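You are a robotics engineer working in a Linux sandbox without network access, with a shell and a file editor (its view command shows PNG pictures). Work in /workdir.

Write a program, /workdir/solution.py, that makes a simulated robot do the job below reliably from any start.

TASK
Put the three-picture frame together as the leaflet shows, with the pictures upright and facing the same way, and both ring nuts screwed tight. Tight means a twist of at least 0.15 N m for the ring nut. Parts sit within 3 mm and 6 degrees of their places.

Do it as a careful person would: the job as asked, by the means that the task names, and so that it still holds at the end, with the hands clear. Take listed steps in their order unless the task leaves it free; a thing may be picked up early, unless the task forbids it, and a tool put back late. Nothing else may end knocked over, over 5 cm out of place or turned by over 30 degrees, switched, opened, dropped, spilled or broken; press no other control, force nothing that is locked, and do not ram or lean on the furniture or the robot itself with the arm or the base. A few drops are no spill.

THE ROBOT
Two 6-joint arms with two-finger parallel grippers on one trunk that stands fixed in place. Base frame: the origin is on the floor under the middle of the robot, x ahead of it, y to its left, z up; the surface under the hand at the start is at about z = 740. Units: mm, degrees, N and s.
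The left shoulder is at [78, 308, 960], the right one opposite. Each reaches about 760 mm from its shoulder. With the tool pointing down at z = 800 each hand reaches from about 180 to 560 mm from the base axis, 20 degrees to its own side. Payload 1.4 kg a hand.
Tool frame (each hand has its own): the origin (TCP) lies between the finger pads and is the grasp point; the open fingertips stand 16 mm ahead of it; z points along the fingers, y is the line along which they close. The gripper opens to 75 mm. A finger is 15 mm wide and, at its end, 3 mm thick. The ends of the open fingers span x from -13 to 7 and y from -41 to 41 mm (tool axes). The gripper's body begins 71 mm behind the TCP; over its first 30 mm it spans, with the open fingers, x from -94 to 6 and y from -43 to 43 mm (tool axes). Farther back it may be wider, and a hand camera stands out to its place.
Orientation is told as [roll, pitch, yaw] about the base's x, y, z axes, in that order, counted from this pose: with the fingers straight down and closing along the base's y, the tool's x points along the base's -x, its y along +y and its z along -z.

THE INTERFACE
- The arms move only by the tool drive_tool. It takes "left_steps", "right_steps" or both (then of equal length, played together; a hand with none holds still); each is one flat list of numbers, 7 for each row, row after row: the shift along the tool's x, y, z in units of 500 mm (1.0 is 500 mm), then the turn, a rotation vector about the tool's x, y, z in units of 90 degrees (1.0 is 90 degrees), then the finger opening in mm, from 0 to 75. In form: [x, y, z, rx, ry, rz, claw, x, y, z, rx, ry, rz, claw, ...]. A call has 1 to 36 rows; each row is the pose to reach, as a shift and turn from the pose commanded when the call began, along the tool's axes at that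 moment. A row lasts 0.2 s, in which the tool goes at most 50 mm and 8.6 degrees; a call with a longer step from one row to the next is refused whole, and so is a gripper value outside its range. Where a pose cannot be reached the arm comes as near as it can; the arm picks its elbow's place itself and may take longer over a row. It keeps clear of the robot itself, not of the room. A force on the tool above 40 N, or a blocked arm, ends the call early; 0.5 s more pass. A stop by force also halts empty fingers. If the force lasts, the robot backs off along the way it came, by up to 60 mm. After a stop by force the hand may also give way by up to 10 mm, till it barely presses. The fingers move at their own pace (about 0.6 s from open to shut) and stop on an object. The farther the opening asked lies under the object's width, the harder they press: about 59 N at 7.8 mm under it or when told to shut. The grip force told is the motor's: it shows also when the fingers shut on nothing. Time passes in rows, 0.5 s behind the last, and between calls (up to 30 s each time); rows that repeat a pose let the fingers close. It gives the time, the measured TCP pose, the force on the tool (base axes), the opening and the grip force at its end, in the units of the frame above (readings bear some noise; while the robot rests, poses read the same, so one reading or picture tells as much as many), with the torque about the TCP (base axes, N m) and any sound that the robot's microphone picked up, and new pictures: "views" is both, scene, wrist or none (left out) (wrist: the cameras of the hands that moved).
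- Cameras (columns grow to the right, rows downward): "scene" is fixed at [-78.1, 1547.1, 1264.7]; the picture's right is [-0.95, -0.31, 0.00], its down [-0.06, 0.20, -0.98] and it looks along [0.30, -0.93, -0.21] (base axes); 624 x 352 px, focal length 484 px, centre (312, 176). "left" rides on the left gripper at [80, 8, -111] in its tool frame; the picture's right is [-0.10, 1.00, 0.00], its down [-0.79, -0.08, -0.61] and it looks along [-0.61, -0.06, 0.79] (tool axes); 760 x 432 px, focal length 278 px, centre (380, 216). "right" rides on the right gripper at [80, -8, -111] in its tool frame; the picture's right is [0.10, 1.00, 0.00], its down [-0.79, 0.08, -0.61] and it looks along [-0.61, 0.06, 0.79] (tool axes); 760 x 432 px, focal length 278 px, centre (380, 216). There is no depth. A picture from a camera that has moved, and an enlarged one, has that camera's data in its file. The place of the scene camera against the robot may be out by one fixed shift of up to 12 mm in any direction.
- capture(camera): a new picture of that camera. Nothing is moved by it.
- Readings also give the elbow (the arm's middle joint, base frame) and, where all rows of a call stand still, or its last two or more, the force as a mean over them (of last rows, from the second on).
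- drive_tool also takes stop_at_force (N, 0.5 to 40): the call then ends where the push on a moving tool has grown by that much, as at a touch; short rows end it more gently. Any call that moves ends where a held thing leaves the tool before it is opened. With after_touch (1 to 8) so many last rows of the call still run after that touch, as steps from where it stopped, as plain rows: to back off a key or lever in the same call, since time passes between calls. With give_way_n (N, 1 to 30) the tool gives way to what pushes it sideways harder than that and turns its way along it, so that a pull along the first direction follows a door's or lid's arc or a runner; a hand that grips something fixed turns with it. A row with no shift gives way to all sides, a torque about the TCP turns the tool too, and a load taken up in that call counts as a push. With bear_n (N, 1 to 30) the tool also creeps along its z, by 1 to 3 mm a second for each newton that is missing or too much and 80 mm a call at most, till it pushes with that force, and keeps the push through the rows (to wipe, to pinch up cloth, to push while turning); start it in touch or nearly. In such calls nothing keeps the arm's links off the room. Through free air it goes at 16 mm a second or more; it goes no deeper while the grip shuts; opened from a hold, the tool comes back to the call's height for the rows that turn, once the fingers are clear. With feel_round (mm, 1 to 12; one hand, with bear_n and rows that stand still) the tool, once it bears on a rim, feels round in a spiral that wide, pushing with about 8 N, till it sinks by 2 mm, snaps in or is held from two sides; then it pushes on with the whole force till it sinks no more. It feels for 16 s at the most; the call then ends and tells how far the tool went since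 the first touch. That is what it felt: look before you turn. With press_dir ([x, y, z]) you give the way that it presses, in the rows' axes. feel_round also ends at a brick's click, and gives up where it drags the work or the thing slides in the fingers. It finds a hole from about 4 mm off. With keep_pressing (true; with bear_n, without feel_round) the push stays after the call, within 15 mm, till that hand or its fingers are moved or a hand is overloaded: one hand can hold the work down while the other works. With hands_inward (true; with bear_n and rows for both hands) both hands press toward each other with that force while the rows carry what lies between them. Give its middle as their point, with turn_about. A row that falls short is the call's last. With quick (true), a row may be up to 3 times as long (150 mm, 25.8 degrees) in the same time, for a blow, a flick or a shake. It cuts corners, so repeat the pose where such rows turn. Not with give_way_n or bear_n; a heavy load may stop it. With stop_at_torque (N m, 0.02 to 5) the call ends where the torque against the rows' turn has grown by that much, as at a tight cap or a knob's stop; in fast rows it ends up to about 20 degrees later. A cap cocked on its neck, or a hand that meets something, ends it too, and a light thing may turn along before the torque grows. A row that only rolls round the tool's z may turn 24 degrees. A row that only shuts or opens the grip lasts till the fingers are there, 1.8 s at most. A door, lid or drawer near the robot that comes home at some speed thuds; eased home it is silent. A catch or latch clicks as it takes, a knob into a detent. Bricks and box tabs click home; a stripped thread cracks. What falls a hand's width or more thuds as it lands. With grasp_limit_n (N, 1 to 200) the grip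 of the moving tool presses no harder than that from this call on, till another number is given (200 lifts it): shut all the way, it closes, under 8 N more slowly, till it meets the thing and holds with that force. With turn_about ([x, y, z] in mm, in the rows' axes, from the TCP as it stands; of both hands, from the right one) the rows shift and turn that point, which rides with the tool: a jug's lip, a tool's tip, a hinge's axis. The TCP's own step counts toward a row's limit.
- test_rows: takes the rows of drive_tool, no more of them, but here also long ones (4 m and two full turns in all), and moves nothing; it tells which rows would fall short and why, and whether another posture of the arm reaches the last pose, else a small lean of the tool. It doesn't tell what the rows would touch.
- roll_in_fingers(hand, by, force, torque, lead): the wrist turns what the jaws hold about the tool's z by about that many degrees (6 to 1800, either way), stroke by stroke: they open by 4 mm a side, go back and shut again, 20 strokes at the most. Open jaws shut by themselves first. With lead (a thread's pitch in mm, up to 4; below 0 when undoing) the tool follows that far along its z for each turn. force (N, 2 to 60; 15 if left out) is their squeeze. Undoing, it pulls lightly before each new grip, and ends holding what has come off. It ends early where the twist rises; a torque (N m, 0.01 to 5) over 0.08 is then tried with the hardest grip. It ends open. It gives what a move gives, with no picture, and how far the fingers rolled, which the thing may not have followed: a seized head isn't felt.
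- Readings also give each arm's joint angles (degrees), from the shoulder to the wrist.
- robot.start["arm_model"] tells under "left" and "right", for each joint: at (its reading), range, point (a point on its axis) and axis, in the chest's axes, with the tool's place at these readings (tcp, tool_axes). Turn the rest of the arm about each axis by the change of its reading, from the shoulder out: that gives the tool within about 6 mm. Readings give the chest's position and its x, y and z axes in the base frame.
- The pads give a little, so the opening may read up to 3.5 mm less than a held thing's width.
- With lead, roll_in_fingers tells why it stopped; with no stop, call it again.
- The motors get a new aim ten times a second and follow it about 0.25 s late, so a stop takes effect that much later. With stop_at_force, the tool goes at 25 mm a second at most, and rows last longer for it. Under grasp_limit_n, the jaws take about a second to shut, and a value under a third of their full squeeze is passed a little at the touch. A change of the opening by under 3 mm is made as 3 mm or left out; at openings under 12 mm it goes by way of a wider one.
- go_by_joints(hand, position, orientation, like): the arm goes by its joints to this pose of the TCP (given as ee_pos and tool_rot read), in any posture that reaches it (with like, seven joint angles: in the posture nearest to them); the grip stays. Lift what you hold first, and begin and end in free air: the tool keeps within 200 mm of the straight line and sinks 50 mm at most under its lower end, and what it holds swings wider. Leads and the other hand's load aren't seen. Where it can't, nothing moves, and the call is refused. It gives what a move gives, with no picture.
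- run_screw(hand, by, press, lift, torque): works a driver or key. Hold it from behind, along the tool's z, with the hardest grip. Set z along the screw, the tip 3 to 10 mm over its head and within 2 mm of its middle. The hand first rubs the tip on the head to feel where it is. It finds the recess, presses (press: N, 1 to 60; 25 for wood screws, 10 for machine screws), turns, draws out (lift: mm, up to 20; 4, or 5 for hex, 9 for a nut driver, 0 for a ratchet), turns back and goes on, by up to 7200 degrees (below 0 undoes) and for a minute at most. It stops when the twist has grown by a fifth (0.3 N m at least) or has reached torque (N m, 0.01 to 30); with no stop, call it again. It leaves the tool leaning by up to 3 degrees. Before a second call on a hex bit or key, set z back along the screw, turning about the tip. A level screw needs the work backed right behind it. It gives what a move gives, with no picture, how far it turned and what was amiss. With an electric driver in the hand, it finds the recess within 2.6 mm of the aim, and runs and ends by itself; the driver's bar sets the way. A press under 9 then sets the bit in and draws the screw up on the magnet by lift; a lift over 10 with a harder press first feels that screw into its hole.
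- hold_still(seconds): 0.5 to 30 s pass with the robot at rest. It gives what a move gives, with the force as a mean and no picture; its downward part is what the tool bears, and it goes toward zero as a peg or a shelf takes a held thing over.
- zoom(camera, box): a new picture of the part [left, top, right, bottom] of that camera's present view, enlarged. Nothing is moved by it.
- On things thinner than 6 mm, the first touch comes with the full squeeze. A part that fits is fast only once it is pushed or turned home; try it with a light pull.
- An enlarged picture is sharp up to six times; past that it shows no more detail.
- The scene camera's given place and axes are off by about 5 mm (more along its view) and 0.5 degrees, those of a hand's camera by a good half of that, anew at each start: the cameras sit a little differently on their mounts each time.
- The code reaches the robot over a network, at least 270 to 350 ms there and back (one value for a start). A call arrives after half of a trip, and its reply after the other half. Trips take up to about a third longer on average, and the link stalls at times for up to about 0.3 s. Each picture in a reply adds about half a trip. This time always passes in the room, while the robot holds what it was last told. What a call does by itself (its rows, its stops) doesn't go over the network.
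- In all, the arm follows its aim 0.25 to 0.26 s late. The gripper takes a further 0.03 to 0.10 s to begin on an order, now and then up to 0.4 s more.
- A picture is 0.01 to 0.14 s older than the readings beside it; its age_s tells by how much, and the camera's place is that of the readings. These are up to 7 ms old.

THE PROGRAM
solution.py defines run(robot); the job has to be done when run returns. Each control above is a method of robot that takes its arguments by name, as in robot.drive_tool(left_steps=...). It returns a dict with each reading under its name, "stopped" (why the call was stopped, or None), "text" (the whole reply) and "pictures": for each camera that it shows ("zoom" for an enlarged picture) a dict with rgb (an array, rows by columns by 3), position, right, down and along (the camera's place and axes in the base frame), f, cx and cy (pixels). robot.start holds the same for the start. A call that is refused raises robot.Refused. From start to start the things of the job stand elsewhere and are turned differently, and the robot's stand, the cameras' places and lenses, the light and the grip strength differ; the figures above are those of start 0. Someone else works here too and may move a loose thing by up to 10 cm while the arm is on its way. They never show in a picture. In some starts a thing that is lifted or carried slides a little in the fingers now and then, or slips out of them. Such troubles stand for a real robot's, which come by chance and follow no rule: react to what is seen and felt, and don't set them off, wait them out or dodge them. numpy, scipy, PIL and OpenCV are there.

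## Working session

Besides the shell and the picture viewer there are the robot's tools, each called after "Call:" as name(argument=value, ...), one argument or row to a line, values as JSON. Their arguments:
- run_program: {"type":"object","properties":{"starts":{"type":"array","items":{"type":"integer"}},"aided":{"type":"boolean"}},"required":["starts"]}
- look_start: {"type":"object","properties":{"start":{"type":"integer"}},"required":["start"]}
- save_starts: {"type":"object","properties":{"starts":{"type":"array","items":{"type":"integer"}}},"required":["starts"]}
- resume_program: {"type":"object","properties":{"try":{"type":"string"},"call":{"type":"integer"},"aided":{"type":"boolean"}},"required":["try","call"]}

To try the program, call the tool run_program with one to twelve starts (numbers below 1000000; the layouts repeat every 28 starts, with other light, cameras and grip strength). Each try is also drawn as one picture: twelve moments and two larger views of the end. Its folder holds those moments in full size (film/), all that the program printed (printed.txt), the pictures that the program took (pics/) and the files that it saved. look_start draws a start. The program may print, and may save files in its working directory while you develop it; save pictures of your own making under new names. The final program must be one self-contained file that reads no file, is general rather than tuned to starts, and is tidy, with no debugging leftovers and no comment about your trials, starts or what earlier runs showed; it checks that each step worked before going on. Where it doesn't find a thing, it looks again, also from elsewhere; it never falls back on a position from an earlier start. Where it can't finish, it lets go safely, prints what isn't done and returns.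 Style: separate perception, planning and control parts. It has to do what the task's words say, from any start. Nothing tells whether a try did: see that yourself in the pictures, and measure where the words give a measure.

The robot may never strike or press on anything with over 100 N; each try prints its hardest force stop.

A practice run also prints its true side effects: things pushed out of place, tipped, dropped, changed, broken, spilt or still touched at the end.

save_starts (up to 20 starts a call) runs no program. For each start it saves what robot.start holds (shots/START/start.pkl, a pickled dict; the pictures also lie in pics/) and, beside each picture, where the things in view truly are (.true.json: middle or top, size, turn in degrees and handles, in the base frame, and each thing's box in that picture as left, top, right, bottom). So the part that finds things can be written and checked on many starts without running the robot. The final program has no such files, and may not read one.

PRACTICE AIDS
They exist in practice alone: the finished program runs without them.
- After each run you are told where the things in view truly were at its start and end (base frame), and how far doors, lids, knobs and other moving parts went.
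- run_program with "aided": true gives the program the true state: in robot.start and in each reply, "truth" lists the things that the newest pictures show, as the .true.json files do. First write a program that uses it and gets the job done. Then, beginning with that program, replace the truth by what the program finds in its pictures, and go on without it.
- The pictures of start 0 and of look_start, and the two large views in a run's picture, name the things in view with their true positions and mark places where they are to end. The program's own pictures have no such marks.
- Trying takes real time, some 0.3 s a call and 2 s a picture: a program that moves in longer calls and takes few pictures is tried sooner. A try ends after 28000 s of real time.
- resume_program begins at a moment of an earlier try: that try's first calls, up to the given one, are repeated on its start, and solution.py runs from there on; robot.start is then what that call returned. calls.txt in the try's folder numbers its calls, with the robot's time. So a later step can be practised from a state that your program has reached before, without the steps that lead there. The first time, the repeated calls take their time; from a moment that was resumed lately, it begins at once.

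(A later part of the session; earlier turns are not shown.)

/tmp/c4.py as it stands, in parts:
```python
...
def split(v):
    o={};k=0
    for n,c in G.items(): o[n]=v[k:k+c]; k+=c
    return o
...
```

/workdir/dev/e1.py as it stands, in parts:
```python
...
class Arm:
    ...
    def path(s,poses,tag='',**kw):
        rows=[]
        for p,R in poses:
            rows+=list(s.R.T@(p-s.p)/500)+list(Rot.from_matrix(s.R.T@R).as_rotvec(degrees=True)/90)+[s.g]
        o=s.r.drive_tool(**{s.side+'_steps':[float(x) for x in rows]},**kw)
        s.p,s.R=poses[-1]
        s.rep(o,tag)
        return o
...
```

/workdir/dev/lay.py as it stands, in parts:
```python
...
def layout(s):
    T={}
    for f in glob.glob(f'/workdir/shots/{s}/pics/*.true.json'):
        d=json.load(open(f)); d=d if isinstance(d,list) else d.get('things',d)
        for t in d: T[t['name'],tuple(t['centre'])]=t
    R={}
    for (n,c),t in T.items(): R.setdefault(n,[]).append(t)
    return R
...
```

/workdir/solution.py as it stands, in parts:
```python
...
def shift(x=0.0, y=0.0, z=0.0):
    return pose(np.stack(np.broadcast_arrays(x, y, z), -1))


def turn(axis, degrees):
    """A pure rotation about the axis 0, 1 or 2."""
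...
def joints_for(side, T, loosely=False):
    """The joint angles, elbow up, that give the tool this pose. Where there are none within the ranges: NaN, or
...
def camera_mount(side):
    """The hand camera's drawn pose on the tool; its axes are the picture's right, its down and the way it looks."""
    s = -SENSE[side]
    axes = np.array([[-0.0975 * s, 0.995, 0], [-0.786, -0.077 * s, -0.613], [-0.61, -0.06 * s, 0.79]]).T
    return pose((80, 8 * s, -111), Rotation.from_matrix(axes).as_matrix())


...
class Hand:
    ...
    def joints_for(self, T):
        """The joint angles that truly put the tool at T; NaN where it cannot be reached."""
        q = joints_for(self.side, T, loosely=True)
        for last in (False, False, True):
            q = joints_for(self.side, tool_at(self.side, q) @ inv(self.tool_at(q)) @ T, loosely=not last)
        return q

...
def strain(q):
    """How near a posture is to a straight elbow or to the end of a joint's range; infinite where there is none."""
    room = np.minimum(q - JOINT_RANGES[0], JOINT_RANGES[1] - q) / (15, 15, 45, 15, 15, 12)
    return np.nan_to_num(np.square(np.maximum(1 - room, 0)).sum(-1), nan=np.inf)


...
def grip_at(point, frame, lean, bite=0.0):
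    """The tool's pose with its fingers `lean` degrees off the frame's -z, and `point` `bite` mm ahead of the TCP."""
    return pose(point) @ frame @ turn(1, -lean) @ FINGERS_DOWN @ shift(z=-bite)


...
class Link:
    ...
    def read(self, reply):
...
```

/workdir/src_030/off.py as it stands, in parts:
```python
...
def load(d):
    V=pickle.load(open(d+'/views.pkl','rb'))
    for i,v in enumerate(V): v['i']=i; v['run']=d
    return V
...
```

```bash
cd /workdir; awk '/DONE c1051/{f=1} f' runs/033_start2/notes.txt | grep -v '^D v\|^R \|^  v' | cut -c1-170 | head -60; sed -n '1064,1074p' runs/033_start2/calls.txt | cut -c1-300
```

```text
DONE c1051 t2054 tightening the right ring nut
swing left 50.00 -130.00 10.00
  nut z 86.53 yaw -154.7 ([416.0, 12.0, 882.0], -64.0, 0) ([415.0, -130.0, 856.0], 90.0, 0)
  nut z 86.56 yaw -154.7 ([416.0, 12.0, 882.0], -64.0, 0) ([415.0, -130.0, 856.0], 90.0, 0)
  nut z 86.90 yaw -154.4 ([416.0, 12.0, 882.0], -64.0, 0) ([415.0, -130.0, 856.0], 90.0, 0)
    twist 45.00 0.42 21.70
    twist 35.00 0.29 22.00
    twist 25.00 0.19 22.40
    twist 15.00 0.11 21.70
    twist 5.00 -0.07 17.90
    twist -5.00 0.11 16.70
    twist -15.00 -0.06 14.80
    twist -25.00 0.02 12.90
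STOP 1070 stopped in row 3 (left hand): the held thing left the tool; the commanded pose is now the measured one
TROUBLE c1071 the left arm was stopped: stopped in row 3 (left hand): the held thing left the tool; the commanded pose is now the measured one
swing left 50.00 -130.00 10.00
  nut z 87.01 yaw -154.8 ([415.0, 12.0, 882.0], -64.0, 0) ([415.0, -130.0, 856.0], 90.0, 0)
  nut z 86.93 yaw -154.7 ([415.0, 12.0, 882.0], -64.0, 0) ([415.0, -130.0, 856.0], 90.0, 0)
  nut z 87.04 yaw -154.3 ([415.0, 12.0, 882.0], -64.0, 0) ([415.0, -130.0, 856.0], 90.0, 0)
    twist 45.00 0.41 21.70
    twist 35.00 0.26 22.40
    twist 25.00 0.22 22.40
    twist 15.00 0.09 22.00
    twist 5.00 0.05 17.90
    twist -5.00 0.12 17.10
    twist -15.00 -0.03 14.80
    twist -25.00 0.08 8.70
    twist -35.00 -0.01 3.40
    twist -45.00 0.09 3.00
    twist -55.00 0.04 2.70
    twist -65.00 0.13 2.70
    twist -75.00 0.11 2.70
    twist -85.00 0.13 3.00
STOP 1116 stopped in row 3 (left hand): the held thing left the tool; the commanded pose is now the measured one
TROUBLE c1117 the left arm was stopped: stopped in row 3 (left hand): the held thing left the tool; the commanded pose is now the measured one
swing left 50.00 -130.00 10.00
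  nut z 87.03 yaw -154.9 ([415.0, 12.0, 882.0], -64.0, 0) ([415.0, -130.0, 856.0], 90.0, 0)
  nut z 86.92 yaw -155.2 ([415.0, 12.0, 882.0], -64.0, 0) ([415.0, -130.0, 856.0], 90.0, 0)
  nut z 87.03 yaw -154.5 ([415.0, 12.0, 882.0], -64.0, 0) ([415.0, -130.0, 856.0], 90.0, 0)
    twist 45.00 0.42 21.70
    twist 35.00 0.25 22.40
    twist 25.00 0.20 22.40
    twist 15.00 0.12 21.70
    twist 5.00 -0.07 17.90
    twist -5.00 0.12 16.70
    twist -15.00 -0.04 14.80
STOP 1155 stopped in row 3 (left hand): the held thing left the tool; the commanded pose is now the measured one
TROUBLE c1156 the left arm was stopped: stopped in row 3 (left hand): the held thing left the tool; the commanded pose is now the measured one
swing left 50.00 -130.00 10.00
  nut z 86.98 yaw -155.1 ([415.0, 12.0, 882.0], -65.0, 0) ([415.0, -130.0, 856.0], 90.0, 0)
  nut z 86.90 yaw -155.0 ([415.0, 12.0, 882.0], -65.0, 0) ([415.0, -130.0, 856.0], 90.0, 0)
  nut z 87.01 yaw -154.6 ([415.0, 12.0, 882.0], -65.0, 0) ([415.0, -130.0, 856.0], 90.0, 0)
    twist 45.00 0.43 21.70
    twist 35.00 0.32 22.40
    twist 25.00 0.23 22.40
    twist 15.00 0.08 22.00
    twist 5.00 -0.03 20.50
    twist -5.00 0.03 17.10
    twist -15.00 0.00 16.00
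    twist -25.00 0.06 14.80
1064 2081.0 s drive_tool
1065 2082.4 s drive_tool
1066 2084.4 s drive_tool
1067 2086.4 s drive_tool
1068 2088.3 s drive_tool
1069 2090.2 s drive_tool
1070 2091.9 s drive_tool
1071 2092.9 s go_by_joints
1072 2094.5 s drive_tool
1073 2096.8 s drive_tool
1074 2098.2 s drive_tool
```

```bash
cd /workdir; W=160 ./nt 033_start17 | awk '/DONE c364/{f=1} /DONE c785/{f=0} f' | grep -v '^D v\|^R ' | head -110
```

```text
DONE c364 t655 picture 3
move head rail 0.95 right lean 20 34.00 [467.83 -20.22 846.85] True
  near [1.79 -1.29 1.49 -0.03 0.86 -0.01]
take head rail right miss [0.09 -0.90 -1.21 -0.01 0.14 -0.13] width 33.50
  view [-0.03 0.77 -0.64] [150.06 -155.86 -161.52] q [23.08 41.50 62.43 71.97 71.74 -65.42]
  view [-0.05 0.76 -0.65] [66.01 -225.26 -136.14] q [23.10 41.51 62.44 69.01 72.54 -63.92]
  aim 0 seen [-1.27 -1.50 -1.86 -1.72] h 1.0 [0.55 -0.80 -0.01]
      trim [0.11 -0.40 -0.56 0.00 0.00 0.00] [-0.19 -0.23 0.11 -0.14 0.11 -0.13]
  aim 1      [1.45 -1.52 1.02 -1.72] h 9.3 [0.18 0.41 0.01]
      trim [0.22 0.00 0.00 0.00 0.00 0.00] [0.06 0.01 -0.06 0.08 0.00 -0.02]
  aim 2      [-0.72 0.54 0.32 0.34] h 9.5 [0.19 0.39 0.31]
  aim 2 seen [-0.81 0.12 0.02 -0.53] h 0.3 [2.68 0.38 0.64]
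      trim [0.00 -0.84 0.00 0.00 0.00 0.24] [-0.00 -0.19 0.25 -0.05 0.10 0.27]
  aim 3      [0.01 -0.48 -1.40 -1.08] h 8.0 [2.44 0.98 0.14]
      trim [0.05 0.00 -0.24 0.00 0.00 -0.25] [-0.08 0.06 0.02 0.07 0.19 -0.27]
  aim 4      [-0.11 -1.00 0.40 -1.59] h 7.9 [2.59 1.34 0.55]
      trim [0.15 0.00 -0.12 0.00 0.00 0.28] [0.10 0.04 0.03 0.07 0.19 -0.09]
  aim 5      [-0.91 0.31 -0.30 -0.30] h 7.2 [2.76 1.31 0.59]
  aim 5 seen [2.00 -0.93 -0.52 -1.58] h 3.9 [3.38 1.32 0.06]
      trim [0.16 -0.46 0.00 0.00 0.00 -0.35] [0.12 0.09 0.12 0.38 0.82 0.24]
  aim 6      [-0.17 -2.10 -2.02 -2.72] h 2.8 [4.16 1.57 0.30]
      trim [0.22 0.00 -0.57 0.00 0.00 0.00] [-0.40 0.30 -0.14 -0.29 0.18 0.04]
  aim 7      [5.49 -2.37 2.36 -2.95] h 4.4 [4.06 2.25 0.03]
      trim [0.47 -0.75 0.50 0.00 0.00 0.00] [-0.25 0.21 0.27 -0.85 -0.05 0.06]
  aim 8      [4.49 -0.30 2.34 -0.89] h 6.4 [3.76 2.79 0.20]
      trim [0.21 -0.62 0.64 0.00 0.00 -0.23] [-0.04 -0.33 0.06 -0.28 0.11 0.27]
  aim 9      [2.14 0.05 0.68 -0.47] h 10.9 [3.65 3.31 0.30]
      trim [0.08 0.00 0.26 0.00 0.00 -0.25] [0.03 0.24 -0.06 -0.49 -0.17 -0.11]
  aim 10      [1.19 1.90 2.06 1.33] h 8.9 [3.48 3.44 0.77]
      trim [-0.10 -0.28 0.56 0.00 0.00 0.00] [-0.17 -0.17 -0.35 -0.21 0.09 0.03]
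  aim 11      [3.52 -0.29 2.90 -0.81] h 12.0 [3.39 3.87 0.45]
      trim [0.20 0.00 0.58 0.00 0.00 0.00] [0.09 0.16 -0.37 -0.42 -0.06 0.20]
  aim 12      [2.67 2.39 2.63 1.82] h 10.2 [3.30 3.83 0.57]
      trim [-0.10 -0.35 0.83 0.00 0.00 0.00] [-0.04 0.10 0.06 -0.69 -0.17 0.34]
  aim 13      [3.51 1.64 1.53 1.03] h 9.0 [3.11 3.68 0.16]
      trim [0.00 -0.38 0.68 0.00 0.00 -0.45] [0.16 -0.09 0.39 -0.72 -0.36 -0.18]
  PECK c417 [-1.51 8.49 1.28] [4.04 8.72 10.99]
  ends [3.23 9.64 108.43] [-2.09 9.35 96.96]
  aim 0 seen [1.21 -1.35 -2.48 -1.80] h 3.2 [1.39 -0.00 -0.49]
      trim [0.14 -0.28 -0.38 0.00 0.00 -0.66] [0.34 0.38 0.07 0.10 0.77 0.00]
  aim 1      [-1.12 0.29 -0.78 -0.29] h 0.9 [2.05 0.66 0.44]
      trim [-0.04 -0.64 -0.20 0.00 0.00 0.00] [-0.01 0.02 -0.35 -0.04 -0.05 -0.19]
  aim 2      [0.87 0.94 2.09 0.46] h 10.2 [1.57 1.84 0.56]
      trim [0.00 0.00 0.41 0.00 0.00 0.26] [-0.01 -0.12 0.70 -0.40 0.06 0.00]
  aim 3      [-0.88 -0.31 -1.00 -0.85] h 4.9 [1.83 1.21 0.32]
      trim [0.00 0.00 -0.29 0.00 0.00 0.00] [0.00 -0.00 0.19 0.05 0.13 -0.08]
  aim 4      [-0.59 -0.59 -0.54 -1.14] h 4.9 [1.94 1.34 0.38]
      trim [0.06 0.00 -0.25 0.00 0.00 0.00] [0.10 0.05 -0.41 -0.77 -0.33 0.04]
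  aim 5      [2.99 3.82 4.46 3.40] h 11.5 [1.12 2.49 0.55]
      trim [-0.23 -0.49 1.26 0.00 0.00 0.00] [-0.04 -0.49 0.04 -1.01 -0.48 -0.02]
  aim 6      [2.69 2.85 3.88 2.54] h 16.0 [0.43 2.96 0.41]
      trim [-0.15 0.00 1.04 0.00 0.00 0.00] [-0.07 0.20 -0.49 -1.13 -0.82 0.11]
  aim 7      [4.70 4.40 5.86 4.34] h 14.0 [-0.46 2.99 0.27]
      trim [-0.24 -0.23 1.66 0.00 0.00 0.00] [0.09 -0.21 0.05 -1.10 -0.81 0.14]
  aim 8      [1.74 4.54 3.06 4.76] h 9.1 [-1.14 2.48 0.17]
      trim [-0.40 -0.54 1.11 0.00 0.00 -0.18] [0.09 0.16 0.09 -0.70 -1.04 0.26]
  aim 9      [-0.40 4.22 0.81 4.83] h 6.0 [-2.04 1.97 0.01]
      trim [-0.49 -0.67 0.64 0.00 0.00 -0.30] [-0.08 -0.04 0.16 -0.40 -0.43 -0.33]
  aim 10      [-0.44 0.60 1.42 1.35] h 7.4 [-2.52 2.41 0.09]
      trim [-0.08 0.00 0.22 0.00 0.00 0.32] [0.17 0.04 -0.10 -0.32 -0.20 -0.01]
  aim 11      [-0.09 2.01 1.26 2.90] h 6.5 [-2.76 2.34 -0.05]
      trim [-0.24 -0.49 0.46 0.00 0.00 0.00] [-0.15 0.06 -0.12 -0.32 -0.24 -0.07]
  aim 12      [1.95 -0.27 2.08 0.71] h 8.1 [-3.12 2.68 -0.32]
      trim [0.05 0.00 0.41 0.00 0.00 0.00] [-0.06 0.34 -0.00 -1.05 -0.77 0.20]
  aim 13      [2.79 2.45 3.73 3.97] h 3.7 [-3.94 2.61 -0.32]
      trim [-0.21 -1.29 1.12 0.00 0.00 0.00] [0.16 -0.09 -0.19 -0.46 -0.14 0.15]
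  PECK c444 [3.73 6.72 21.54] [2.57 7.86 -3.80]
  ends [1.07 7.36 98.62] [3.98 7.34 97.42]
  aim 0 seen [-1.16 -0.49 -1.65 -0.84] h -2.9 [1.22 -0.23 0.12]
      trim [0.00 -0.95 -0.40 0.00 0.00 0.00] [0.05 0.55 0.15 0.27 0.26 0.04]
  aim 1      [-0.83 -0.86 -1.68 -1.24] h 0.6 [1.32 0.20 0.08]
      trim [0.07 -0.55 -0.40 0.00 0.00 0.00] [0.12 0.17 0.13 0.34 0.32 0.06]
  aim 2      [-1.45 -0.45 -2.18 -0.88] h 3.7 [1.51 0.56 0.14]
      trim [0.00 0.00 -0.48 0.00 0.00 0.00] [-0.02 0.00 0.30 0.09 0.23 0.03]
  aim 3      [-0.30 -1.12 -1.65 -1.58] h 3.6 [1.70 0.70 0.05]
      trim [0.12 0.00 -0.40 0.00 0.00 0.00] [-0.00 -0.04 0.03 0.14 0.24 -0.02]
  aim 4      [0.39 -0.62 -0.69 -1.09] h 5.0 [1.83 1.04 0.13]
      trim [0.09 -0.24 -0.14 0.00 0.00 0.00] [-0.07 -0.03 0.01 0.38 0.21 -0.03]
  aim 5      [-0.34 -1.37 -1.51 -1.85] h 6.6 [2.01 1.14 0.13]
      trim [0.15 0.00 -0.38 0.00 0.00 0.00] [-0.07 0.10 -0.40 0.51 0.18 -0.04]
  aim 6      [0.56 -0.92 -0.32 -1.40] h 9.0 [2.12 1.40 0.20]
      trim [0.13 0.00 -0.10 0.00 0.00 0.00] [0.17 0.03 -0.06 0.34 0.23 -0.05]
  aim 7      [-1.80 0.37 -1.38 -0.12] h 8.2 [2.40 1.32 0.50]
      trim [-0.08 0.23 -0.31 0.00 0.00 0.00] [0.01 0.03 0.14 0.37 0.33 0.06]
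  aim 8      [-1.12 -1.36 -1.91 -1.89] h 4.9 [2.85 0.98 0.32]
      trim [0.12 0.00 -0.52 0.00 0.00 0.00] [0.01 0.02 0.24 0.18 0.29 0.01]
  aim 9      [-0.84 -1.13 -1.56 -1.66] h 4.9 [3.09 1.14 0.37]
      trim [0.11 0.00 -0.43 0.00 0.00 0.00] [-0.04 0.01 0.13 0.30 0.21 -0.04]
  aim 10      [-0.89 -1.23 -1.42 -1.74] h 5.3 [3.28 1.23 0.43]
      trim [0.12 0.00 -0.43 0.00 0.00 0.00] [-0.03 0.05 -0.36 0.33 0.26 -0.08]
  aim 11      [0.78 -0.71 0.67 -1.17] h 8.1 [3.38 1.75 0.52]
      trim [0.13 0.00 0.00 0.00 0.00 0.00] [-0.04 -0.03 0.18 0.07 0.13 -0.10]
  aim 12      [-0.71 -0.81 -0.21 -1.27] h 6.5 [3.57 1.64 0.67]
      trim [0.10 0.00 -0.22 0.00 0.00 0.24] [-0.05 0.04 -0.31 0.55 0.06 -0.37]
  aim 13      [-1.36 -0.74 -0.11 -1.16] h 8.2 [3.65 1.67 0.82]
  aim 13 seen [2.02 -2.86 -0.81 -3.24] h 3.7 [4.50 1.85 0.13]
      trim [0.36 -0.29 -0.26 0.00 0.00 -0.21] [0.11 0.02 -0.12 0.17 -0.01 0.31]
  PECK c481 [-2.15 5.13 2.94] [1.68 5.68 20.25]
  ends [2.32 6.30 117.67] [-2.37 5.51 97.22]
  aim 0 seen [-0.84 -2.13 -4.44 -2.40] h 1.6 [0.93 -1.03 -0.55]
      trim [0.15 0.00 -0.88 0.00 0.00 -0.66] [-0.11 0.23 -0.31 0.32 0.34 0.09]
  aim 1      [1.87 -1.60 0.30 -1.92] h 4.8 [1.04 -0.02 -0.11]
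      trim [0.24 -0.36 0.00 0.00 0.00 0.00] [0.12 0.04 0.11 0.24 0.40 0.04]
  aim 2      [-0.91 -0.55 -1.61 -0.94] h 4.9 [1.41 0.07 0.13]
      trim [0.04 0.00 -0.37 0.00 0.00 0.00] [0.02 0.13 -0.03 0.05 -0.01 -0.04]
  aim 3      [-0.07 0.39 -0.28 0.01] h 6.1 [1.33 0.29 0.22]
  aim 3 seen [0.79 0.21 -0.37 -0.30] h 1.4 [2.57 0.24 0.22]
      trim [0.00 -0.73 0.00 0.00 0.00 -0.25] [-0.01 0.33 0.14 0.37 -0.00 -0.01]
  aim 4      [-1.82 -0.55 -1.89 -1.04] h 3.4 [2.61 0.29 0.43]
      trim [0.00 0.00 -0.50 0.00 0.00 0.00] [-0.02 -0.04 0.36 0.46 0.08 -0.06]
```

```bash
cd /workdir; W=160 ./nt 033_start2 | awk '/DONE c107/{f=1} /DONE c278/{f=0} f' | grep -v '^D v\|^R ' | grep -v 'trim' | head -100
```

```text
DONE c107 t222 post 1
move post 0.50 right lean 30 20.00 [412.01 -251.03 767.04] True
  near [1.44 -0.13 -1.29 -0.14 -0.03 0.29]
take post right miss [-0.45 0.57 -0.33 -0.47 -0.14 0.38] width 19.00
ROUTE short 2.59
  view [-0.13 0.64 -0.76] [-75.41 -240.23 -140.73] q [4.54 29.72 90.95 65.16 65.08 -86.55]
  aim 0 seen [-4.27 -0.36] h 9.8 [0.66 0.11 -0.49]
  aim 1      [0.54 -0.03] h 6.7 [0.66 0.22 -0.51]
  aim 1 seen [0.96 -0.07] h 6.8 [0.67 0.19 -0.60]
  PECK c128 [0.14 -0.11 -0.67]
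  seen [-2.16 -2.53 10.87 -0.38 0.11 -0.88]
  aim 0 seen [-3.08 -1.43] h 9.7 [0.26 -0.22 -0.21]
  aim 1      [-1.02 -1.04] h 8.3 [0.26 0.03 -0.09]
  aim 1 seen [-0.87 -1.24] h 8.3 [0.25 0.03 -0.18]
  PECK c139 [-1.91 -1.55 -0.95]
  seen [-4.05 -3.54 10.78 -0.89 0.59 -0.96]
  aim 0 seen [-3.72 1.26] h 8.6 [0.26 -0.33 0.34]
  aim 1      [-0.89 -0.26] h 7.8 [0.32 -0.23 0.12]
  aim 1 seen [-0.34 -0.26] h 7.8 [0.37 -0.30 0.07]
  PECK c150 [-2.16 -0.69 -1.08]
  seen [-4.48 -2.73 10.88 -0.29 0.61 -0.81]
  aim 0 seen [-3.33 1.00] h 11.1 [0.14 -0.25 0.14]
  aim 1      [-1.09 0.04] h 7.9 [0.17 0.20 -0.01]
  aim 1 seen [-1.13 -0.06] h 7.9 [0.21 0.18 -0.02]
  PECK c161 [-2.25 -0.33 -0.94]
  seen [-4.02 -2.09 10.84 0.13 0.47 -0.83]
  aim 0 seen [-4.55 -0.61] h 10.7 [0.13 -0.15 0.13]
  aim 1      [-3.06 -0.68] h 7.7 [0.12 0.35 0.20]
  aim 2      [-0.16 -0.05] h 7.6 [0.12 0.16 0.21]
  aim 2 seen [-0.62 -0.15] h 7.6 [0.16 0.24 0.20]
  PECK c173 [-1.84 -0.40 -0.95]
  seen [-3.31 -2.62 11.21 -0.12 0.60 -0.71]
TROUBLE c177 the post does not go into its socket
ROUTE short 4.75
  view [-0.13 0.64 -0.76] [-72.81 -240.67 -138.76] q [4.62 29.75 91.08 65.89 65.54 -87.73]
  aim 0 seen [-4.65 0.12] h 9.7 [-0.14 -0.43 -0.03]
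  aim 1      [0.81 -0.29] h 7.4 [-0.15 -0.33 -0.07]
  aim 1 seen [1.55 -0.41] h 7.2 [-0.16 -0.45 -0.08]
  aim 2      [-1.55 -0.72] h 7.0 [-0.17 0.04 0.06]
  aim 3      [0.20 0.19] h 8.9 [-0.13 -0.33 0.08]
  aim 3 seen [0.28 0.36] h 8.8 [0.01 -0.31 0.09]
  PECK c195 [-1.40 0.05 -1.01]
  seen [-2.58 -0.81 10.81 -0.07 0.48 -0.70]
  aim 0 seen [-7.24 -0.91] h 10.6 [-0.36 0.28 0.02]
  aim 1      [-1.89 -0.54] h 8.8 [-0.32 0.23 0.09]
  aim 2      [-0.02 0.19] h 8.1 [-0.35 0.29 0.32]
  aim 2 seen [-1.24 0.28] h 7.4 [-0.20 0.48 0.33]
  PECK c207 [-3.27 0.07 -1.30]
  seen [-3.59 -2.11 10.96 -0.09 0.63 -1.06]
  aim 0 seen [-4.62 -0.36] h 10.5 [-0.02 -0.18 0.21]
  aim 1      [-2.47 -0.29] h 8.5 [-0.02 0.06 0.20]
  aim 2      [-0.84 -0.10] h 7.6 [-0.01 0.16 0.26]
  aim 2 seen [-0.92 0.04] h 7.6 [-0.01 0.18 0.26]
  PECK c219 [-1.86 -0.01 -1.11]
  seen [-3.55 -1.60 10.95 0.23 0.59 -0.94]
  aim 0 seen [-5.21 -0.32] h 8.5 [-0.03 0.35 -0.04]
  aim 1      [-1.40 -0.33] h 7.2 [-0.05 0.18 0.02]
  aim 2      [-0.09 -0.11] h 8.8 [0.01 -0.10 -0.01]
  aim 2 seen [0.17 -0.00] h 9.0 [0.02 -0.14 0.03]
  PECK c231 [-0.93 -0.12 -1.36]
  seen [-2.23 -2.11 10.94 0.05 0.35 -0.96]
  aim 0 seen [-2.95 -0.68] h 10.8 [0.13 -0.52 -0.02]
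  aim 1      [0.82 0.15] h 8.0 [0.11 -0.33 0.14]
  aim 1 seen [1.35 0.10] h 7.9 [0.12 -0.40 0.16]
  PECK c242 [0.72 -0.07 -1.02]
  seen [-1.54 -2.36 10.86 -0.06 0.04 -0.56]
TROUBLE c246 the post does not go into its socket
ROUTE short 49.08
TROUBLE c248 the right arm has no clear way
ROUTE short 1.44
  view [-0.13 0.65 -0.75] [-72.37 -243.30 -133.57] q [4.22 29.68 91.10 65.60 65.34 -87.63]
  aim 0 seen [-5.37 -1.00] h 11.0 [-0.05 0.19 -0.15]
  aim 1      [-0.61 -0.06] h 7.6 [-0.07 0.37 -0.04]
  aim 1 seen [-0.49 -0.10] h 7.5 [-0.06 0.40 -0.03]
  PECK c261 [-1.48 -0.11 -1.31]
  seen [-3.23 -1.77 10.78 0.11 0.33 -0.79]
  aim 0 seen [-3.72 -0.97] h 10.2 [-0.14 -0.34 -0.05]
  aim 1      [-1.17 1.12] h 7.3 [-0.17 -0.27 0.32]
  aim 1 seen [-0.90 1.01] h 7.2 [-0.09 -0.30 0.29]
  PECK c272 [-1.01 0.95 -1.26]
  seen [0.01 0.13 1.13 0.31 0.16 -0.24]
POST -121.60 [-0.20 0.56 0.02 -0.31 -0.04 -0.35] ([415.0, -251.0, 810.0], -89.0, 0)
```

```bash
cd /workdir; cat > dev/trimstat.py <<'E'
import sys,re,glob,numpy as np
np.set_printoptions(precision=2,suppress=True,linewidth=200)
seqs=[]
for f in sorted(glob.glob('runs/%s_*/notes.txt'%sys.argv[1])):
    cur=[]
    for l in open(f):
        if l.startswith('      trim'):
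            v=[np.array(x.split(),float) for x in re.findall(r'\[([^\]]*)\]',l)]
            cur.append(v[:2])
        elif 'PECK' in l:
            seqs.append(np.array(cur)); cur=[]
n=np.array([len(s) for s in seqs]); print('aims',len(n),'trims mean',n.mean(),'hist',np.bincount(n))
A=np.concatenate([s for s in seqs if len(s)])
for k in range(6):
    still=A[:,0,k]==0
    out=['q%d'%(k+1),'still n %d rms %.2f med %.2f'%(still.sum(),np.sqrt((A[still,1,k]**2).mean()),np.median(np.abs(A[still,1,k])))]
    if (~still).any(): out.append('moving n %d mean %.2f rms %.2f med %.2f'%((~still).sum(),A[~still,1,k].mean(),np.sqrt((A[~still,1,k]**2).mean()),np.median(np.abs(A[~still,1,k]))))
    for name,(a,b) in dict(ss=(1,1),sm=(1,0),ms=(0,1),mm=(0,0)).items():
        P=np.array([(s[i,1,k],s[i+1,1,k]) for s in seqs for i in range(len(s)-1) if (s[i,0,k]==0)==a and (s[i+1,0,k]==0)==b])
        if len(P)>10: out.append('%s %.2f(%d)'%(name,(P[:,0]*P[:,1]).sum()/(P[:,0]**2).sum(),len(P)))
    print(*out)
E
python3 dev/trimstat.py 033; python3 dev/trimstat.py 030
```

```text
aims 139 trims mean 4.525179856115108 hist [ 1 51 22 13 11  2  4  3  3  3  2  1  4  0 19]
q1 still n 225 rms 0.02 med 0.00 moving n 404 mean -0.01 rms 0.12 med 0.06 ss -0.08(109) sm 0.55(51) ms -0.19(69) mm -0.20(262)
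q2 still n 275 rms 0.08 med 0.03 moving n 354 mean -0.01 rms 0.20 med 0.13 ss 0.04(129) sm 0.05(84) ms -0.12(135) mm -0.03(143)
q3 still n 33 rms 0.31 med 0.09 moving n 596 mean 0.04 rms 0.31 med 0.20 sm 0.17(25) ms -0.42(24) mm -0.24(439)
q4 still n 629 rms 0.37 med 0.22 ss 0.74(491)
q5 still n 629 rms 0.19 med 0.03 ss 0.57(491)
q6 still n 504 rms 0.08 med 0.04 moving n 125 mean -0.01 rms 0.21 med 0.13 ss 0.34(324) sm 0.36(55) ms -0.17(68) mm -0.17(44)
aims 170 trims mean 3.7 hist [13 49 38 15  9  6  6  7  5  4  2  3  1  1 11]
q1 still n 213 rms 0.02 med 0.01 moving n 416 mean -0.01 rms 0.11 med 0.06 ss -0.03(91) sm 0.62(48) ms 0.02(62) mm -0.16(271)
q2 still n 234 rms 0.06 med 0.03 moving n 395 mean -0.02 rms 0.24 med 0.12 ss -0.06(99) sm 1.48(66) ms -0.08(121) mm -0.36(186)
q3 still n 35 rms 0.29 med 0.09 moving n 594 mean 0.05 rms 0.38 med 0.22 sm -0.12(19) ms -0.36(26) mm -0.28(424)
q4 still n 629 rms 0.41 med 0.27 ss 0.76(472)
q5 still n 629 rms 0.14 med 0.03 ss 0.72(472)
q6 still n 536 rms 0.09 med 0.04 moving n 93 mean -0.00 rms 0.18 med 0.13 ss 0.37(356) sm 0.68(33) ms -0.24(55) mm -0.39(28)
```

```bash
cd /workdir; cat dev/lay.py; cat dev/reach.py; grep -h "move head\|move post\|move pict" runs/033_*/notes.txt | awk '{print $2,$3,$4,$5,$6,$7,$8,$9,$10,$11,$12}' | sort | head -90
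```

```text
import json,glob,numpy as np
def layout(s):
    T={}
    for f in glob.glob(f'/workdir/shots/{s}/pics/*.true.json'):
        d=json.load(open(f)); d=d if isinstance(d,list) else d.get('things',d)
        for t in d: T[t['name'],tuple(t['centre'])]=t
    R={}
    for (n,c),t in T.items(): R.setdefault(n,[]).append(t)
    return R
if __name__=='__main__':
    for s in range(20):
        R=layout(s); f=lambda n:' '.join('%d,%d,%d/%d/%d'%(*t['centre'],t['yaw'],t.get('tilt',0)) for t in R.get(n,[]))
        print(s,'foot',f('foot rail'),'| tray',f('frame post tray'),'| nuts',f('ring nut'),'| head',f('head rail'))
import sys,json
exec(open('src/off.py').read().split("if __name__")[0])
for x,y in ((515,70),(515,20),(515,-30),(465,70),(465,20),(415,70)):
    out=[]
    for lean in (30,40,50,60,70,80):
        T=shift(x,y+81,777+76+8)@grip_at((0,0,60),np.eye(4),lean,8); q=joints_for('right',T,loosely=True); out.append('%d:%.0f/%.0f'%(lean,q[2],q[3]))
    out.append(' faces')
    for lean in (30,45,60,75):
        T=shift(x,y+81,777+76+8)@grip_at((0,0,60),turn(2,90),lean,8); q=joints_for('right',T,loosely=True); out.append('%d:%.0f/%.0f/%.0f'%(lean,q[2],q[3],q[5]))
    print(x,y,*out)
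head rail 0.17 right lean 10 34.00 [414.05 -127.45 846.83] True
head rail 0.17 right lean 20 34.00 [453.10 -132.39 846.97] True
head rail 0.44 right lean 20 34.00 [465.71 -72.83 847.01] True
head rail 0.76 right lean 20 34.00 [511.43 -139.60 847.25] True
head rail 0.95 right lean 20 34.00 [467.83 -20.22 846.85] True
head rail 1.91 right lean 30 34.00 [507.22 -28.91 846.99] True
picture 0.11 right lean 20 70.00 [413.20 -45.83 808.95] True 
picture 0.11 right lean 20 70.00 [414.39 -208.54 808.85] True 
picture 0.11 right lean 20 70.00 [451.96 -213.51 809.01] True 
picture 0.11 right lean 20 70.00 [466.97 -154.08 809.12] True 
picture 0.12 right lean 15 70.00 [451.70 -133.11 809.04] True 
picture 0.12 right lean 20 70.00 [412.71 -127.14 809.04] True 
picture 0.12 right lean 25 70.00 [452.63 -51.79 808.97] True 
picture 0.12 right lean 25 70.00 [469.03 -101.28 808.95] True 
picture 0.12 right lean 25 70.00 [508.72 -136.91 809.16] True 
picture 0.13 right lean 30 70.00 [507.65 -109.68 809.07] True 
picture 0.13 right lean 30 70.00 [510.27 -218.67 809.30] True 
picture 0.15 right lean 35 70.00 [510.97 -56.26 809.15] True 
picture 0.19 right lean 35 70.00 [465.28 8.35 809.03] True 
picture 0.37 right lean 45 70.00 [465.65 61.84 808.79] True 
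picture 0.41 right lean 20 70.00 [465.54 -71.95 809.07] True 
picture 0.50 right lean 50 70.00 [506.63 52.16 808.93] True 
picture 0.61 right lean 30 70.00 [467.67 -19.05 808.92] True 
picture 0.82 right lean 35 70.00 [505.89 -28.96 809.04] True 
post 0.01 right lean 20 17.90 [412.98 -87.26 766.98] True 
post 0.01 right lean 20 17.90 [452.31 -92.20 767.04] True 
post 0.01 right lean 20 17.90 [469.41 -113.09 767.17] True 
post 0.02 right lean 20 17.90 [509.16 -175.74 767.19] True 
post 0.06 right lean 30 17.90 [465.29 -31.77 767.05] True 
post 0.06 right lean 30 17.90 [491.16 -24.19 767.11] True 
post 0.06 right lean 30 17.90 [509.60 -95.29 767.19] True 
post 0.13 right lean 0 20.00 [451.99 -253.91 767.05] True 
post 0.15 right lean 30 17.90 [507.30 -69.11 767.13] True 
post 0.25 left lean 20 20.00 [464.77 103.03 766.87] True 
post 0.25 right lean 20 20.00 [412.36 -169.79 767.02] True 
post 0.30 right lean 20 20.00 [488.98 -105.90 767.52] True 
post 0.31 left lean 40 17.90 [506.40 11.75 767.07] True 
post 0.32 right lean 20 20.00 [468.50 -193.72 767.17] True 
post 0.32 right lean 50 17.90 [518.29 -172.49 767.28] True 
post 0.33 right lean 20 20.00 [490.48 -103.46 767.40] True 
post 0.36 right lean 30 20.00 [453.61 -173.31 767.03] True 
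post 0.43 right lean 30 20.00 [469.38 -140.40 767.03] True 
post 0.46 left lean 10 17.90 [307.86 -58.29 739.92] False 
post 0.46 left lean 20 17.90 [347.55 -61.98 739.95] False 
post 0.47 left lean 10 17.90 [362.96 -3.95 740.13] False 
post 0.47 left lean 30 20.00 [466.39 22.96 766.97] True 
post 0.48 left lean 20 17.90 [405.33 -64.09 740.21] False 
post 0.48 left lean 40 17.90 [469.24 -60.20 766.99] True 
post 0.49 left lean 30 20.00 [463.88 49.29 767.02] True 
post 0.50 left lean 50 17.90 [491.38 -22.71 767.22] True 
post 0.50 right lean 30 20.00 [412.01 -251.03 767.04] True 
post 0.51 left lean 10 17.90 [359.90 -3.76 740.02] False 
post 0.51 left lean 10 17.90 [386.71 17.72 740.04] False 
post 0.51 left lean 20 17.90 [404.96 -64.68 740.09] False 
post 0.59 left lean 20 17.90 [347.98 -61.77 740.09] False 
post 0.60 left lean 20 17.90 [402.15 -28.93 740.16] False 
post 0.75 left lean 10 17.90 [386.18 17.46 740.08] False 
post 0.75 right lean 30 20.00 [494.12 -103.17 767.65] True 
post 0.77 right lean 30 20.00 [493.48 -103.87 767.64] True 
post 0.78 left lean 10 17.90 [360.77 -3.68 739.92] False 
post 0.78 left lean 20 20.00 [411.60 -5.51 767.07] True 
post 0.79 left lean 10 17.90 [387.66 89.25 739.94] False 
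post 0.79 left lean 30 20.00 [452.60 -10.79 767.01] True 
post 0.82 left lean 10 17.90 [391.49 20.17 740.03] False 
post 0.82 left lean 10 17.90 [391.49 20.17 740.03] False 
post 0.82 left lean 10 17.90 [391.49 20.17 740.03] False 
post 0.82 left lean 10 17.90 [392.13 89.94 739.86] False 
post 0.83 left lean 10 17.90 [391.49 20.17 740.03] False 
post 0.83 left lean 10 17.90 [391.49 20.17 740.03] False 
post 0.83 left lean 30 20.00 [504.93 92.72 767.01] True 
post 0.89 left lean 10 17.90 [361.53 -21.32 740.07] False 
post 1.13 right lean 40 20.00 [507.24 -150.33 767.15] True 
post 1.36 right lean 30 20.00 [509.52 -256.02 767.22] True 
post 1.60 left lean 10 17.90 [401.41 40.82 740.17] False 
post 1.61 left lean 50 20.00 [511.48 -14.20 767.17] True 
post 2.06 left lean 10 17.90 [491.47 178.74 744.97] False 
post 2.10 right lean 20 20.00 [520.00 -254.75 767.43] True 
post 2.16 right lean 20 20.00 [519.44 -254.97 767.39] True 
post 2.32 right lean 20 20.00 [520.23 -254.18 767.30] True 
post 2.94 left lean 20 20.00 [415.52 -62.42 740.26] False 
```

```bash
cd /workdir; python3 dev/lay.py 2>&1 | head -40; ls view
```

```text
0 foot 465,-130,815/-90/0 | tray 452,179,748/-96/0 | nuts 597,177,751/-161/105 535,88,751/-138/105 | head 442,-381,753/-2/0
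1 foot 465,-80,815/-90/0 | tray 457,258,748/-94/0 | nuts 551,104,746/113/105 606,214,753/155/92 | head 437,-356,753/5/0
2 foot 415,-130,815/-90/0 | tray 400,183,748/-92/0 | nuts 493,162,751/-165/105 527,235,751/62/105 | head 396,-397,753/6/0
3 foot  | tray 396,278,748/-75/0 | nuts 554,254,754/110/88 528,298,751/-66/105 | head 381,-351,753/-2/0
4 foot 515,-130,815/-90/0 | tray 473,179,748/-94/0 | nuts 589,131,751/-65/105 572,195,751/-30/105 | head 478,-401,753/-4/0
5 foot  | tray 439,279,748/-96/0 | nuts 540,260,751/-100/105 590,292,754/64/88 | head 449,-287,753/-2/0
6 foot  | tray 470,340,748/-90/0 | nuts 561,299,751/177/105 592,347,751/8/105 | head 526,-251,753/0/0
7 foot  | tray 500,190,748/-90/0 | nuts 570,240,763/-90/0 664,75,746/-66/102 | head 511,-402,753/0/0
8 foot 465,-80,815/-90/0 | tray 422,243,748/-92/0 | nuts 518,157,751/-115/105 651,279,746/24/105 | head 424,-333,753/-2/0
9 foot 415,-30,815/-90/0 | tray 419,332,748/-93/0 | nuts 551,329,751/168/105 576,135,746/167/105 | head 380,-290,753/4/0
10 foot 465,20,815/-90/0 | tray 452,353,748/-89/0 | nuts 562,218,746/-179/105 539,367,751/-123/105 | head 434,-250,753/3/0
11 foot  | tray 505,271,748/-89/0 | nuts 653,322,752/19/98 576,233,763/-89/0 | head 470,-294,753/6/0
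12 foot  | tray 489,237,748/-93/0 | nuts 622,204,751/82/105 637,62,746/117/105 | head 493,-378,753/0/0
13 foot 465,-80,815/-90/0 | tray 451,216,748/-88/0 | nuts 527,153,751/-43/105 537,216,751/41/105 | head 429,-328,753/0/0
14 foot 465,20,815/-90/0 | tray 442,361,748/-94/0 | nuts 514,356,751/161/105 633,201,746/7/105 | head 440,-244,753/4/0
15 foot  | tray 406,336,748/-92/0 | nuts 556,331,752/172/100 522,264,751/-16/105 | head 392,-259,753/7/0
16 foot  | tray 434,198,748/-99/0 | nuts 636,195,746/2/105 519,127,751/-53/105 | head 437,-410,753/5/0
17 foot 465,-30,815/-90/0 | tray 484,340,748/-88/0 | nuts 586,319,751/-14/105 572,265,751/77/105 | head 448,-297,753/3/0
18 foot 465,-80,815/-90/0 | tray 426,226,748/-94/0 | nuts 531,192,751/-121/105 560,275,751/39/105 | head 437,-344,753/3/0
19 foot  | tray 391,411,748/-98/0 | nuts 509,369,751/108/105 473,418,751/118/105 | head 404,-201,753/-4/0
007_start10.png
007_start2.png
007_start4.png
a.png
b.png
scenes.png
```

```bash
cd /workdir; for s in 0 2 4 13 11; do W=160 ./nt 033_start$s | awk '/move head/{f=1} /DONE.*head rail/{f=0} f' | grep 'move\|seen\|ends\|PECK\|TROUB' | head -16; done; python3 - <<'E'
import sys; sys.argv=['x']
import pickle,numpy as np
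exec(open('solution.py').read())
for s in (0,2,4,13,17,11):
    V=pickle.load(open(f'runs/033_start{s}/views.pkl','rb'))
    c=[v for v in V if v['name']=='head rail' and v['found'] and 'ground' not in v and v['opening']<36 and v['opening']>30 and v['side']=='right']
    print(s,[ (v['call'],np.round((camera_mount('right')@v['seen'])[:3,3]).tolist(), round(float(np.degrees(np.arcsin(abs((camera_mount('right')@v['seen'])[2,1])))),1)) for v in c[:1]], [ (v['call'],round(float(np.degrees(np.arcsin(abs((camera_mount('right')@v['seen'])[2,1])))),1)) for v in c[::2]][:22])
E
```

```text
move head rail 0.17 right lean 20 34.00 [453.10 -132.39 846.97] True
  aim 0 seen [-1.34 -0.70 -2.45 -0.82] h 8.2 [-0.09 -0.57 -0.16]
  aim 3 seen [-0.49 -0.54 -0.27 -0.71] h 8.5 [0.06 -0.46 0.13]
  PECK c406 [-0.54 -0.37 -9.68] [0.23 -0.35 -6.38]
  ends [-0.57 -0.26 89.92] [-0.73 -0.28 86.58]
  ends [0.56 -0.18 70.99] [0.42 -0.18 71.44]
  ends after [0.10 0.00 70.83] [0.23 0.00 71.35]
move head rail 0.17 right lean 10 34.00 [414.05 -127.45 846.83] True
  aim 0 seen [-1.27 -0.28 -2.25 -0.50] h 7.6 [-0.11 -0.24 -0.11]
  aim 2 seen [0.68 0.29 0.75 0.22] h 7.2 [-0.41 0.16 0.05]
  PECK c544 [-0.65 -0.46 -9.40] [-0.37 -0.44 -6.12]
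  ends [-0.64 -0.16 90.14] [-0.52 -0.18 86.81]
  ends [0.45 -0.77 71.04] [0.60 -0.77 71.06]
  ends after [0.61 -0.97 71.10] [0.93 -0.97 70.78]
move head rail 0.76 right lean 20 34.00 [511.43 -139.60 847.25] True
  aim 0 seen [-0.49 -1.47 -1.79 -1.64] h 1.2 [0.64 -0.86 -0.14]
  aim 2 seen [0.25 -0.66 -0.20 -0.86] h 7.0 [0.64 -0.09 0.05]
  aim 3 seen [0.10 -0.01 -0.25 -0.21] h 6.1 [0.67 -0.19 0.07]
  PECK c462 [0.37 -0.23 -7.93] [0.64 -0.19 -2.84]
  ends [-0.84 -0.26 90.92] [-1.05 -0.31 85.67]
  ends [0.28 0.35 70.47] [0.67 0.35 71.21]
  ends after [0.26 0.29 70.53] [0.48 0.29 71.18]
move head rail 0.44 right lean 20 34.00 [465.71 -72.83 847.01] True
  aim 0 seen [-1.56 -2.70 -3.46 -3.04] h 2.3 [0.70 -1.17 -0.24]
  aim 12 seen [-0.02 1.18 0.72 0.66] h 7.3 [1.07 -1.08 0.38]
  PECK c425 [0.71 1.46 -1.47] [2.56 1.55 5.73]
  ends [2.09 1.32 100.07] [0.82 1.30 96.76]
  aim 0 seen [0.87 0.67 1.46 0.64] h 8.9 [-0.40 0.28 0.15]
  aim 1 seen [-0.44 0.26 0.27 0.21] h 8.0 [-0.28 0.02 0.18]
  PECK c444 [-0.55 0.14 -4.95] [-0.18 0.14 -3.54]
  ends [-0.02 -0.04 91.71] [-0.11 -0.05 90.81]
  ends [0.62 0.07 70.83] [1.05 0.07 71.21]
  ends after [0.77 0.10 70.96] [1.05 0.10 71.13]
move head rail 1.91 right lean 30 34.00 [507.22 -28.91 846.99] True
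  aim 0 seen [-1.21 -0.09 -3.72 -0.44] h -2.9 [1.46 -0.67 -0.27]
  PECK c433 [1.31 8.42 22.29] [4.05 9.48 -2.02]
  ends [1.35 7.57 105.49] [5.61 7.39 96.18]
  aim 0 seen [1.28 1.18 3.96 1.03] h -0.6 [0.75 0.49 0.68]
  aim 2 seen [-3.66 -6.65 -3.40 -6.97] h 6.1 [2.43 0.78 0.44]
  aim 3 seen [0.33 0.55 -0.36 0.23] h 8.8 [1.91 0.72 0.17]
  PECK c469 [0.08 5.67 7.33] [2.82 5.70 10.23]
  ends [1.41 9.99 100.23] [1.42 9.97 96.92]
  aim 0 seen [0.92 -1.16 1.29 -1.35] h 1.7 [0.82 0.32 0.22]
  PECK c496 [2.81 5.07 18.50] [2.42 5.96 -3.81]
  ends [3.13 5.49 96.34] [5.45 5.48 97.64]
  aim 0 seen [-2.64 1.66 -2.42 1.40] h 9.8 [1.79 0.17 0.32]
  aim 6 seen [-0.53 1.27 0.39 1.14] h 6.9 [0.45 2.07 0.30]
  aim 9 seen [0.13 -0.72 1.41 -0.97] h -7.1 [1.39 6.29 0.58]
  aim 12 seen [6.13 -3.92 0.11 -4.07] h 2.1 [3.88 11.69 -0.29]
0 [(379, [1.0, 4.0, 22.0], 19.7)] [(379, 19.7)]
2 [(518, [3.0, 3.0, 16.0], 10.5)] [(518, 10.5)]
4 [(430, [-27.0, 2.0, 32.0], 20.8)] [(430, 20.8)]
13 [(389, [-20.0, -1.0, 28.0], 20.8)] [(389, 20.8)]
17 [(374, [-60.0, -4.0, 41.0], 19.7)] [(374, 19.7), (591, 44.0)]
11 [(400, [-57.0, 1.0, 52.0], 30.0)] [(400, 30.0)]
```

```bash
cd /workdir; cat > dev/reach2.py <<'E'
import sys; sys.argv=['x']
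exec(open('solution.py').read())
for x in (415,465,515):
  for y in (-130,-80,-30,20,70):
    out=[]
    for side in ('right','left'):
      for along in (0,-35):
        best=None
        for lean in (0,10,20,30,35,40):
          for yaw in (90,270):
            g=grip_at((0,0,8), turn(2,yaw)@shift(x=along), lean, 11.5-lean/12)
            q=joints_for(side, shift(x,y,777+np.array([70,104,121]))@g); s=strain(q)
            c=s.max()
            if best is None or c<best[0]: best=(c,lean,q[1])
        out.append('%s%d: %.2f L%d q3 %.0f q4 %.0f q6 %.0f|'%(side[0],along,best[0],best[1],best[2][2],best[2][3],best[2][5]))
    print(x,y,*out)
E
python3 dev/reach2.py; python3 - <<'E'
import sys; sys.path.insert(0,'/workdir/dev')
from lay import *
for s in range(20):
    R=layout(s); print(s,[ (n[:12],[tuple(map(int,t['centre'][:2]))+(int(t['yaw']),) for t in v]) for n,v in R.items() if 'holder' in n or 'foot' in n or 'post' == n[-4:]])
E
```

```text
415 -130 r0: 0.00 L10 q3 86 q4 61 q6 -62| r-35: 0.00 L10 q3 91 q4 60 q6 -67| l0: 0.06 L40 q3 64 q4 39 q6 -38| l-35: 0.00 L40 q3 74 q4 37 q6 -41|
415 -80 r0: 0.00 L10 q3 78 q4 63 q6 -56| r-35: 0.00 L10 q3 84 q4 61 q6 -61| l0: 0.00 L40 q3 77 q4 36 q6 -42| l-35: 0.00 L35 q3 79 q4 42 q6 -46|
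415 -30 r0: 0.00 L20 q3 77 q4 56 q6 -53| r-35: 0.00 L10 q3 75 q4 64 q6 -55| l0: 0.00 L30 q3 76 q4 48 q6 -48| l-35: 0.00 L30 q3 83 q4 47 q6 -51|
415 20 r0: 0.00 L30 q3 78 q4 47 q6 -49| r-35: 0.00 L30 q3 85 q4 47 q6 -53| l0: 0.00 L20 q3 75 q4 57 q6 -52| l-35: 0.00 L20 q3 82 q4 55 q6 -56|
415 70 r0: 0.00 L40 q3 79 q4 36 q6 -43| r-35: 0.00 L30 q3 75 q4 48 q6 -47| l0: 0.00 L10 q3 76 q4 63 q6 -55| l-35: 0.00 L10 q3 82 q4 62 q6 -59|
465 -130 r0: 0.00 L20 q3 76 q4 62 q6 -68| r-35: 0.00 L20 q3 79 q4 62 q6 -73| l0: 0.81 L40 q3 37 q4 53 q6 -41| l-35: 0.23 L40 q3 53 q4 48 q6 -44|
465 -80 r0: 0.00 L30 q3 77 q4 55 q6 -64| r-35: 0.00 L30 q3 81 q4 56 q6 -69| l0: 0.14 L40 q3 58 q4 46 q6 -46| l-35: 0.03 L40 q3 67 q4 44 q6 -49|
465 -30 r0: 0.00 L35 q3 75 q4 50 q6 -58| r-35: 0.00 L30 q3 75 q4 54 q6 -62| l0: 0.01 L40 q3 70 q4 44 q6 -51| l-35: 0.00 L40 q3 76 q4 44 q6 -55|
465 20 r0: 0.00 L40 q3 72 q4 44 q6 -52| r-35: 0.00 L40 q3 77 q4 44 q6 -56| l0: 0.00 L40 q3 78 q4 44 q6 -57| l-35: 0.00 L35 q3 78 q4 50 q6 -61|
465 70 r0: 0.09 L40 q3 61 q4 45 q6 -47| r-35: 0.01 L40 q3 69 q4 44 q6 -50| l0: 0.00 L30 q3 76 q4 54 q6 -63| l-35: 0.00 L30 q3 80 q4 55 q6 -67|
515 -130 r0: 0.03 L40 q3 67 q4 60 q6 -75| r-35: 0.02 L40 q3 67 q4 64 q6 -81| l0: inf L0 q3 nan q4 nan q6 nan| l-35: inf L0 q3 nan q4 nan q6 nan|
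515 -80 r0: 0.06 L40 q3 64 q4 57 q6 -68| r-35: 0.03 L40 q3 66 q4 59 q6 -73| l0: inf L0 q3 nan q4 nan q6 nan| l-35: 0.76 L40 q3 39 q4 59 q6 -53|
515 -30 r0: 0.14 L40 q3 58 q4 55 q6 -61| r-35: 0.07 L40 q3 62 q4 56 q6 -66| l0: 0.51 L40 q3 44 q4 57 q6 -54| l-35: 0.24 L40 q3 53 q4 56 q6 -58|
515 20 r0: 0.41 L40 q3 47 q4 57 q6 -55| r-35: 0.19 L40 q3 55 q4 55 q6 -59| l0: 0.17 L40 q3 56 q4 55 q6 -60| l-35: 0.09 L40 q3 61 q4 56 q6 -64|
515 70 r0: inf L0 q3 nan q4 nan q6 nan| r-35: 0.58 L40 q3 42 q4 58 q6 -54| l0: 0.07 L40 q3 63 q4 56 q6 -66| l-35: 0.04 L40 q3 66 q4 59 q6 -72|
0 [('grooved post', [(358, 239, -96), (349, 149, -96), (427, 232, -96), (418, 142, -96)]), ('foot rail', [(465, -130, -90)]), ('frame holder', [(465, -130, -90)])]
1 [('grooved post', [(360, 314, -94), (355, 224, -94), (430, 310, -94), (424, 220, -94)]), ('foot rail', [(465, -80, -90)]), ('frame holder', [(465, -80, -90)])]
2 [('grooved post', [(302, 237, -92), (298, 147, -92), (372, 234, -92), (368, 144, -92)]), ('foot rail', [(415, -130, -90)]), ('frame holder', [(415, -130, -90)])]
3 [('grooved post', [(286, 301, -75), (310, 214, -75), (354, 319, -75), (377, 232, -75)])]
4 [('grooved post', [(377, 236, -94), (371, 146, -94), (447, 231, -94), (441, 141, -94)]), ('foot rail', [(515, -130, -90)]), ('frame holder', [(515, -130, -90)])]
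5 [('grooved post', [(346, 339, -96), (336, 250, -96), (415, 332, -96), (405, 242, -96)])]
6 [('grooved post', [(370, 390, -90), (370, 300, -90), (440, 390, -90), (440, 300, -90)])]
7 [('grooved post', [(400, 240, -90), (400, 150, -90), (470, 240, -90), (470, 150, -90)])]
8 [('grooved post', [(324, 297, -92), (320, 207, -92), (394, 294, -92), (390, 204, -92)]), ('foot rail', [(465, -80, -90)]), ('frame holder', [(465, -80, -90)])]
9 [('grooved post', [(322, 388, -93), (317, 298, -93), (392, 384, -93), (387, 294, -93)]), ('foot rail', [(415, -30, -90)]), ('frame holder', [(415, -30, -90)])]
10 [('grooved post', [(351, 401, -89), (352, 311, -89), (421, 402, -89), (422, 312, -89)]), ('foot rail', [(465, 20, -90)]), ('frame holder', [(465, 20, -90)])]
11 [('grooved post', [(404, 319, -89), (406, 229, -89), (474, 321, -89), (476, 231, -89)])]
12 [('grooved post', [(392, 292, -93), (387, 202, -93), (461, 289, -93), (457, 199, -93)])]
13 [('grooved post', [(349, 263, -88), (352, 173, -88), (419, 265, -88), (422, 175, -88)]), ('foot rail', [(465, -80, -90)]), ('frame holder', [(465, -80, -90)])]
14 [('grooved post', [(346, 418, -94), (339, 329, -94), (416, 413, -94), (409, 324, -94)]), ('foot rail', [(465, 20, -90)]), ('frame holder', [(465, 20, -90)])]
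15 [('grooved post', [(308, 389, -92), (305, 299, -92), (377, 387, -92), (375, 297, -92)])]
16 [('grooved post', [(343, 262, -99), (330, 173, -99), (412, 252, -99), (399, 163, -99)])]
17 [('grooved post', [(382, 387, -88), (385, 297, -88), (452, 389, -88), (455, 299, -88)]), ('foot rail', [(465, -30, -90)]), ('frame holder', [(465, -30, -90)])]
18 [('grooved post', [(329, 283, -94), (323, 193, -94), (399, 278, -94), (393, 188, -94)]), ('foot rail', [(465, -80, -90)]), ('frame holder', [(465, -80, -90)])]
19 [('grooved post', [(299, 474, -98), (286, 385, -98), (368, 464, -98), (356, 375, -98)])]
```

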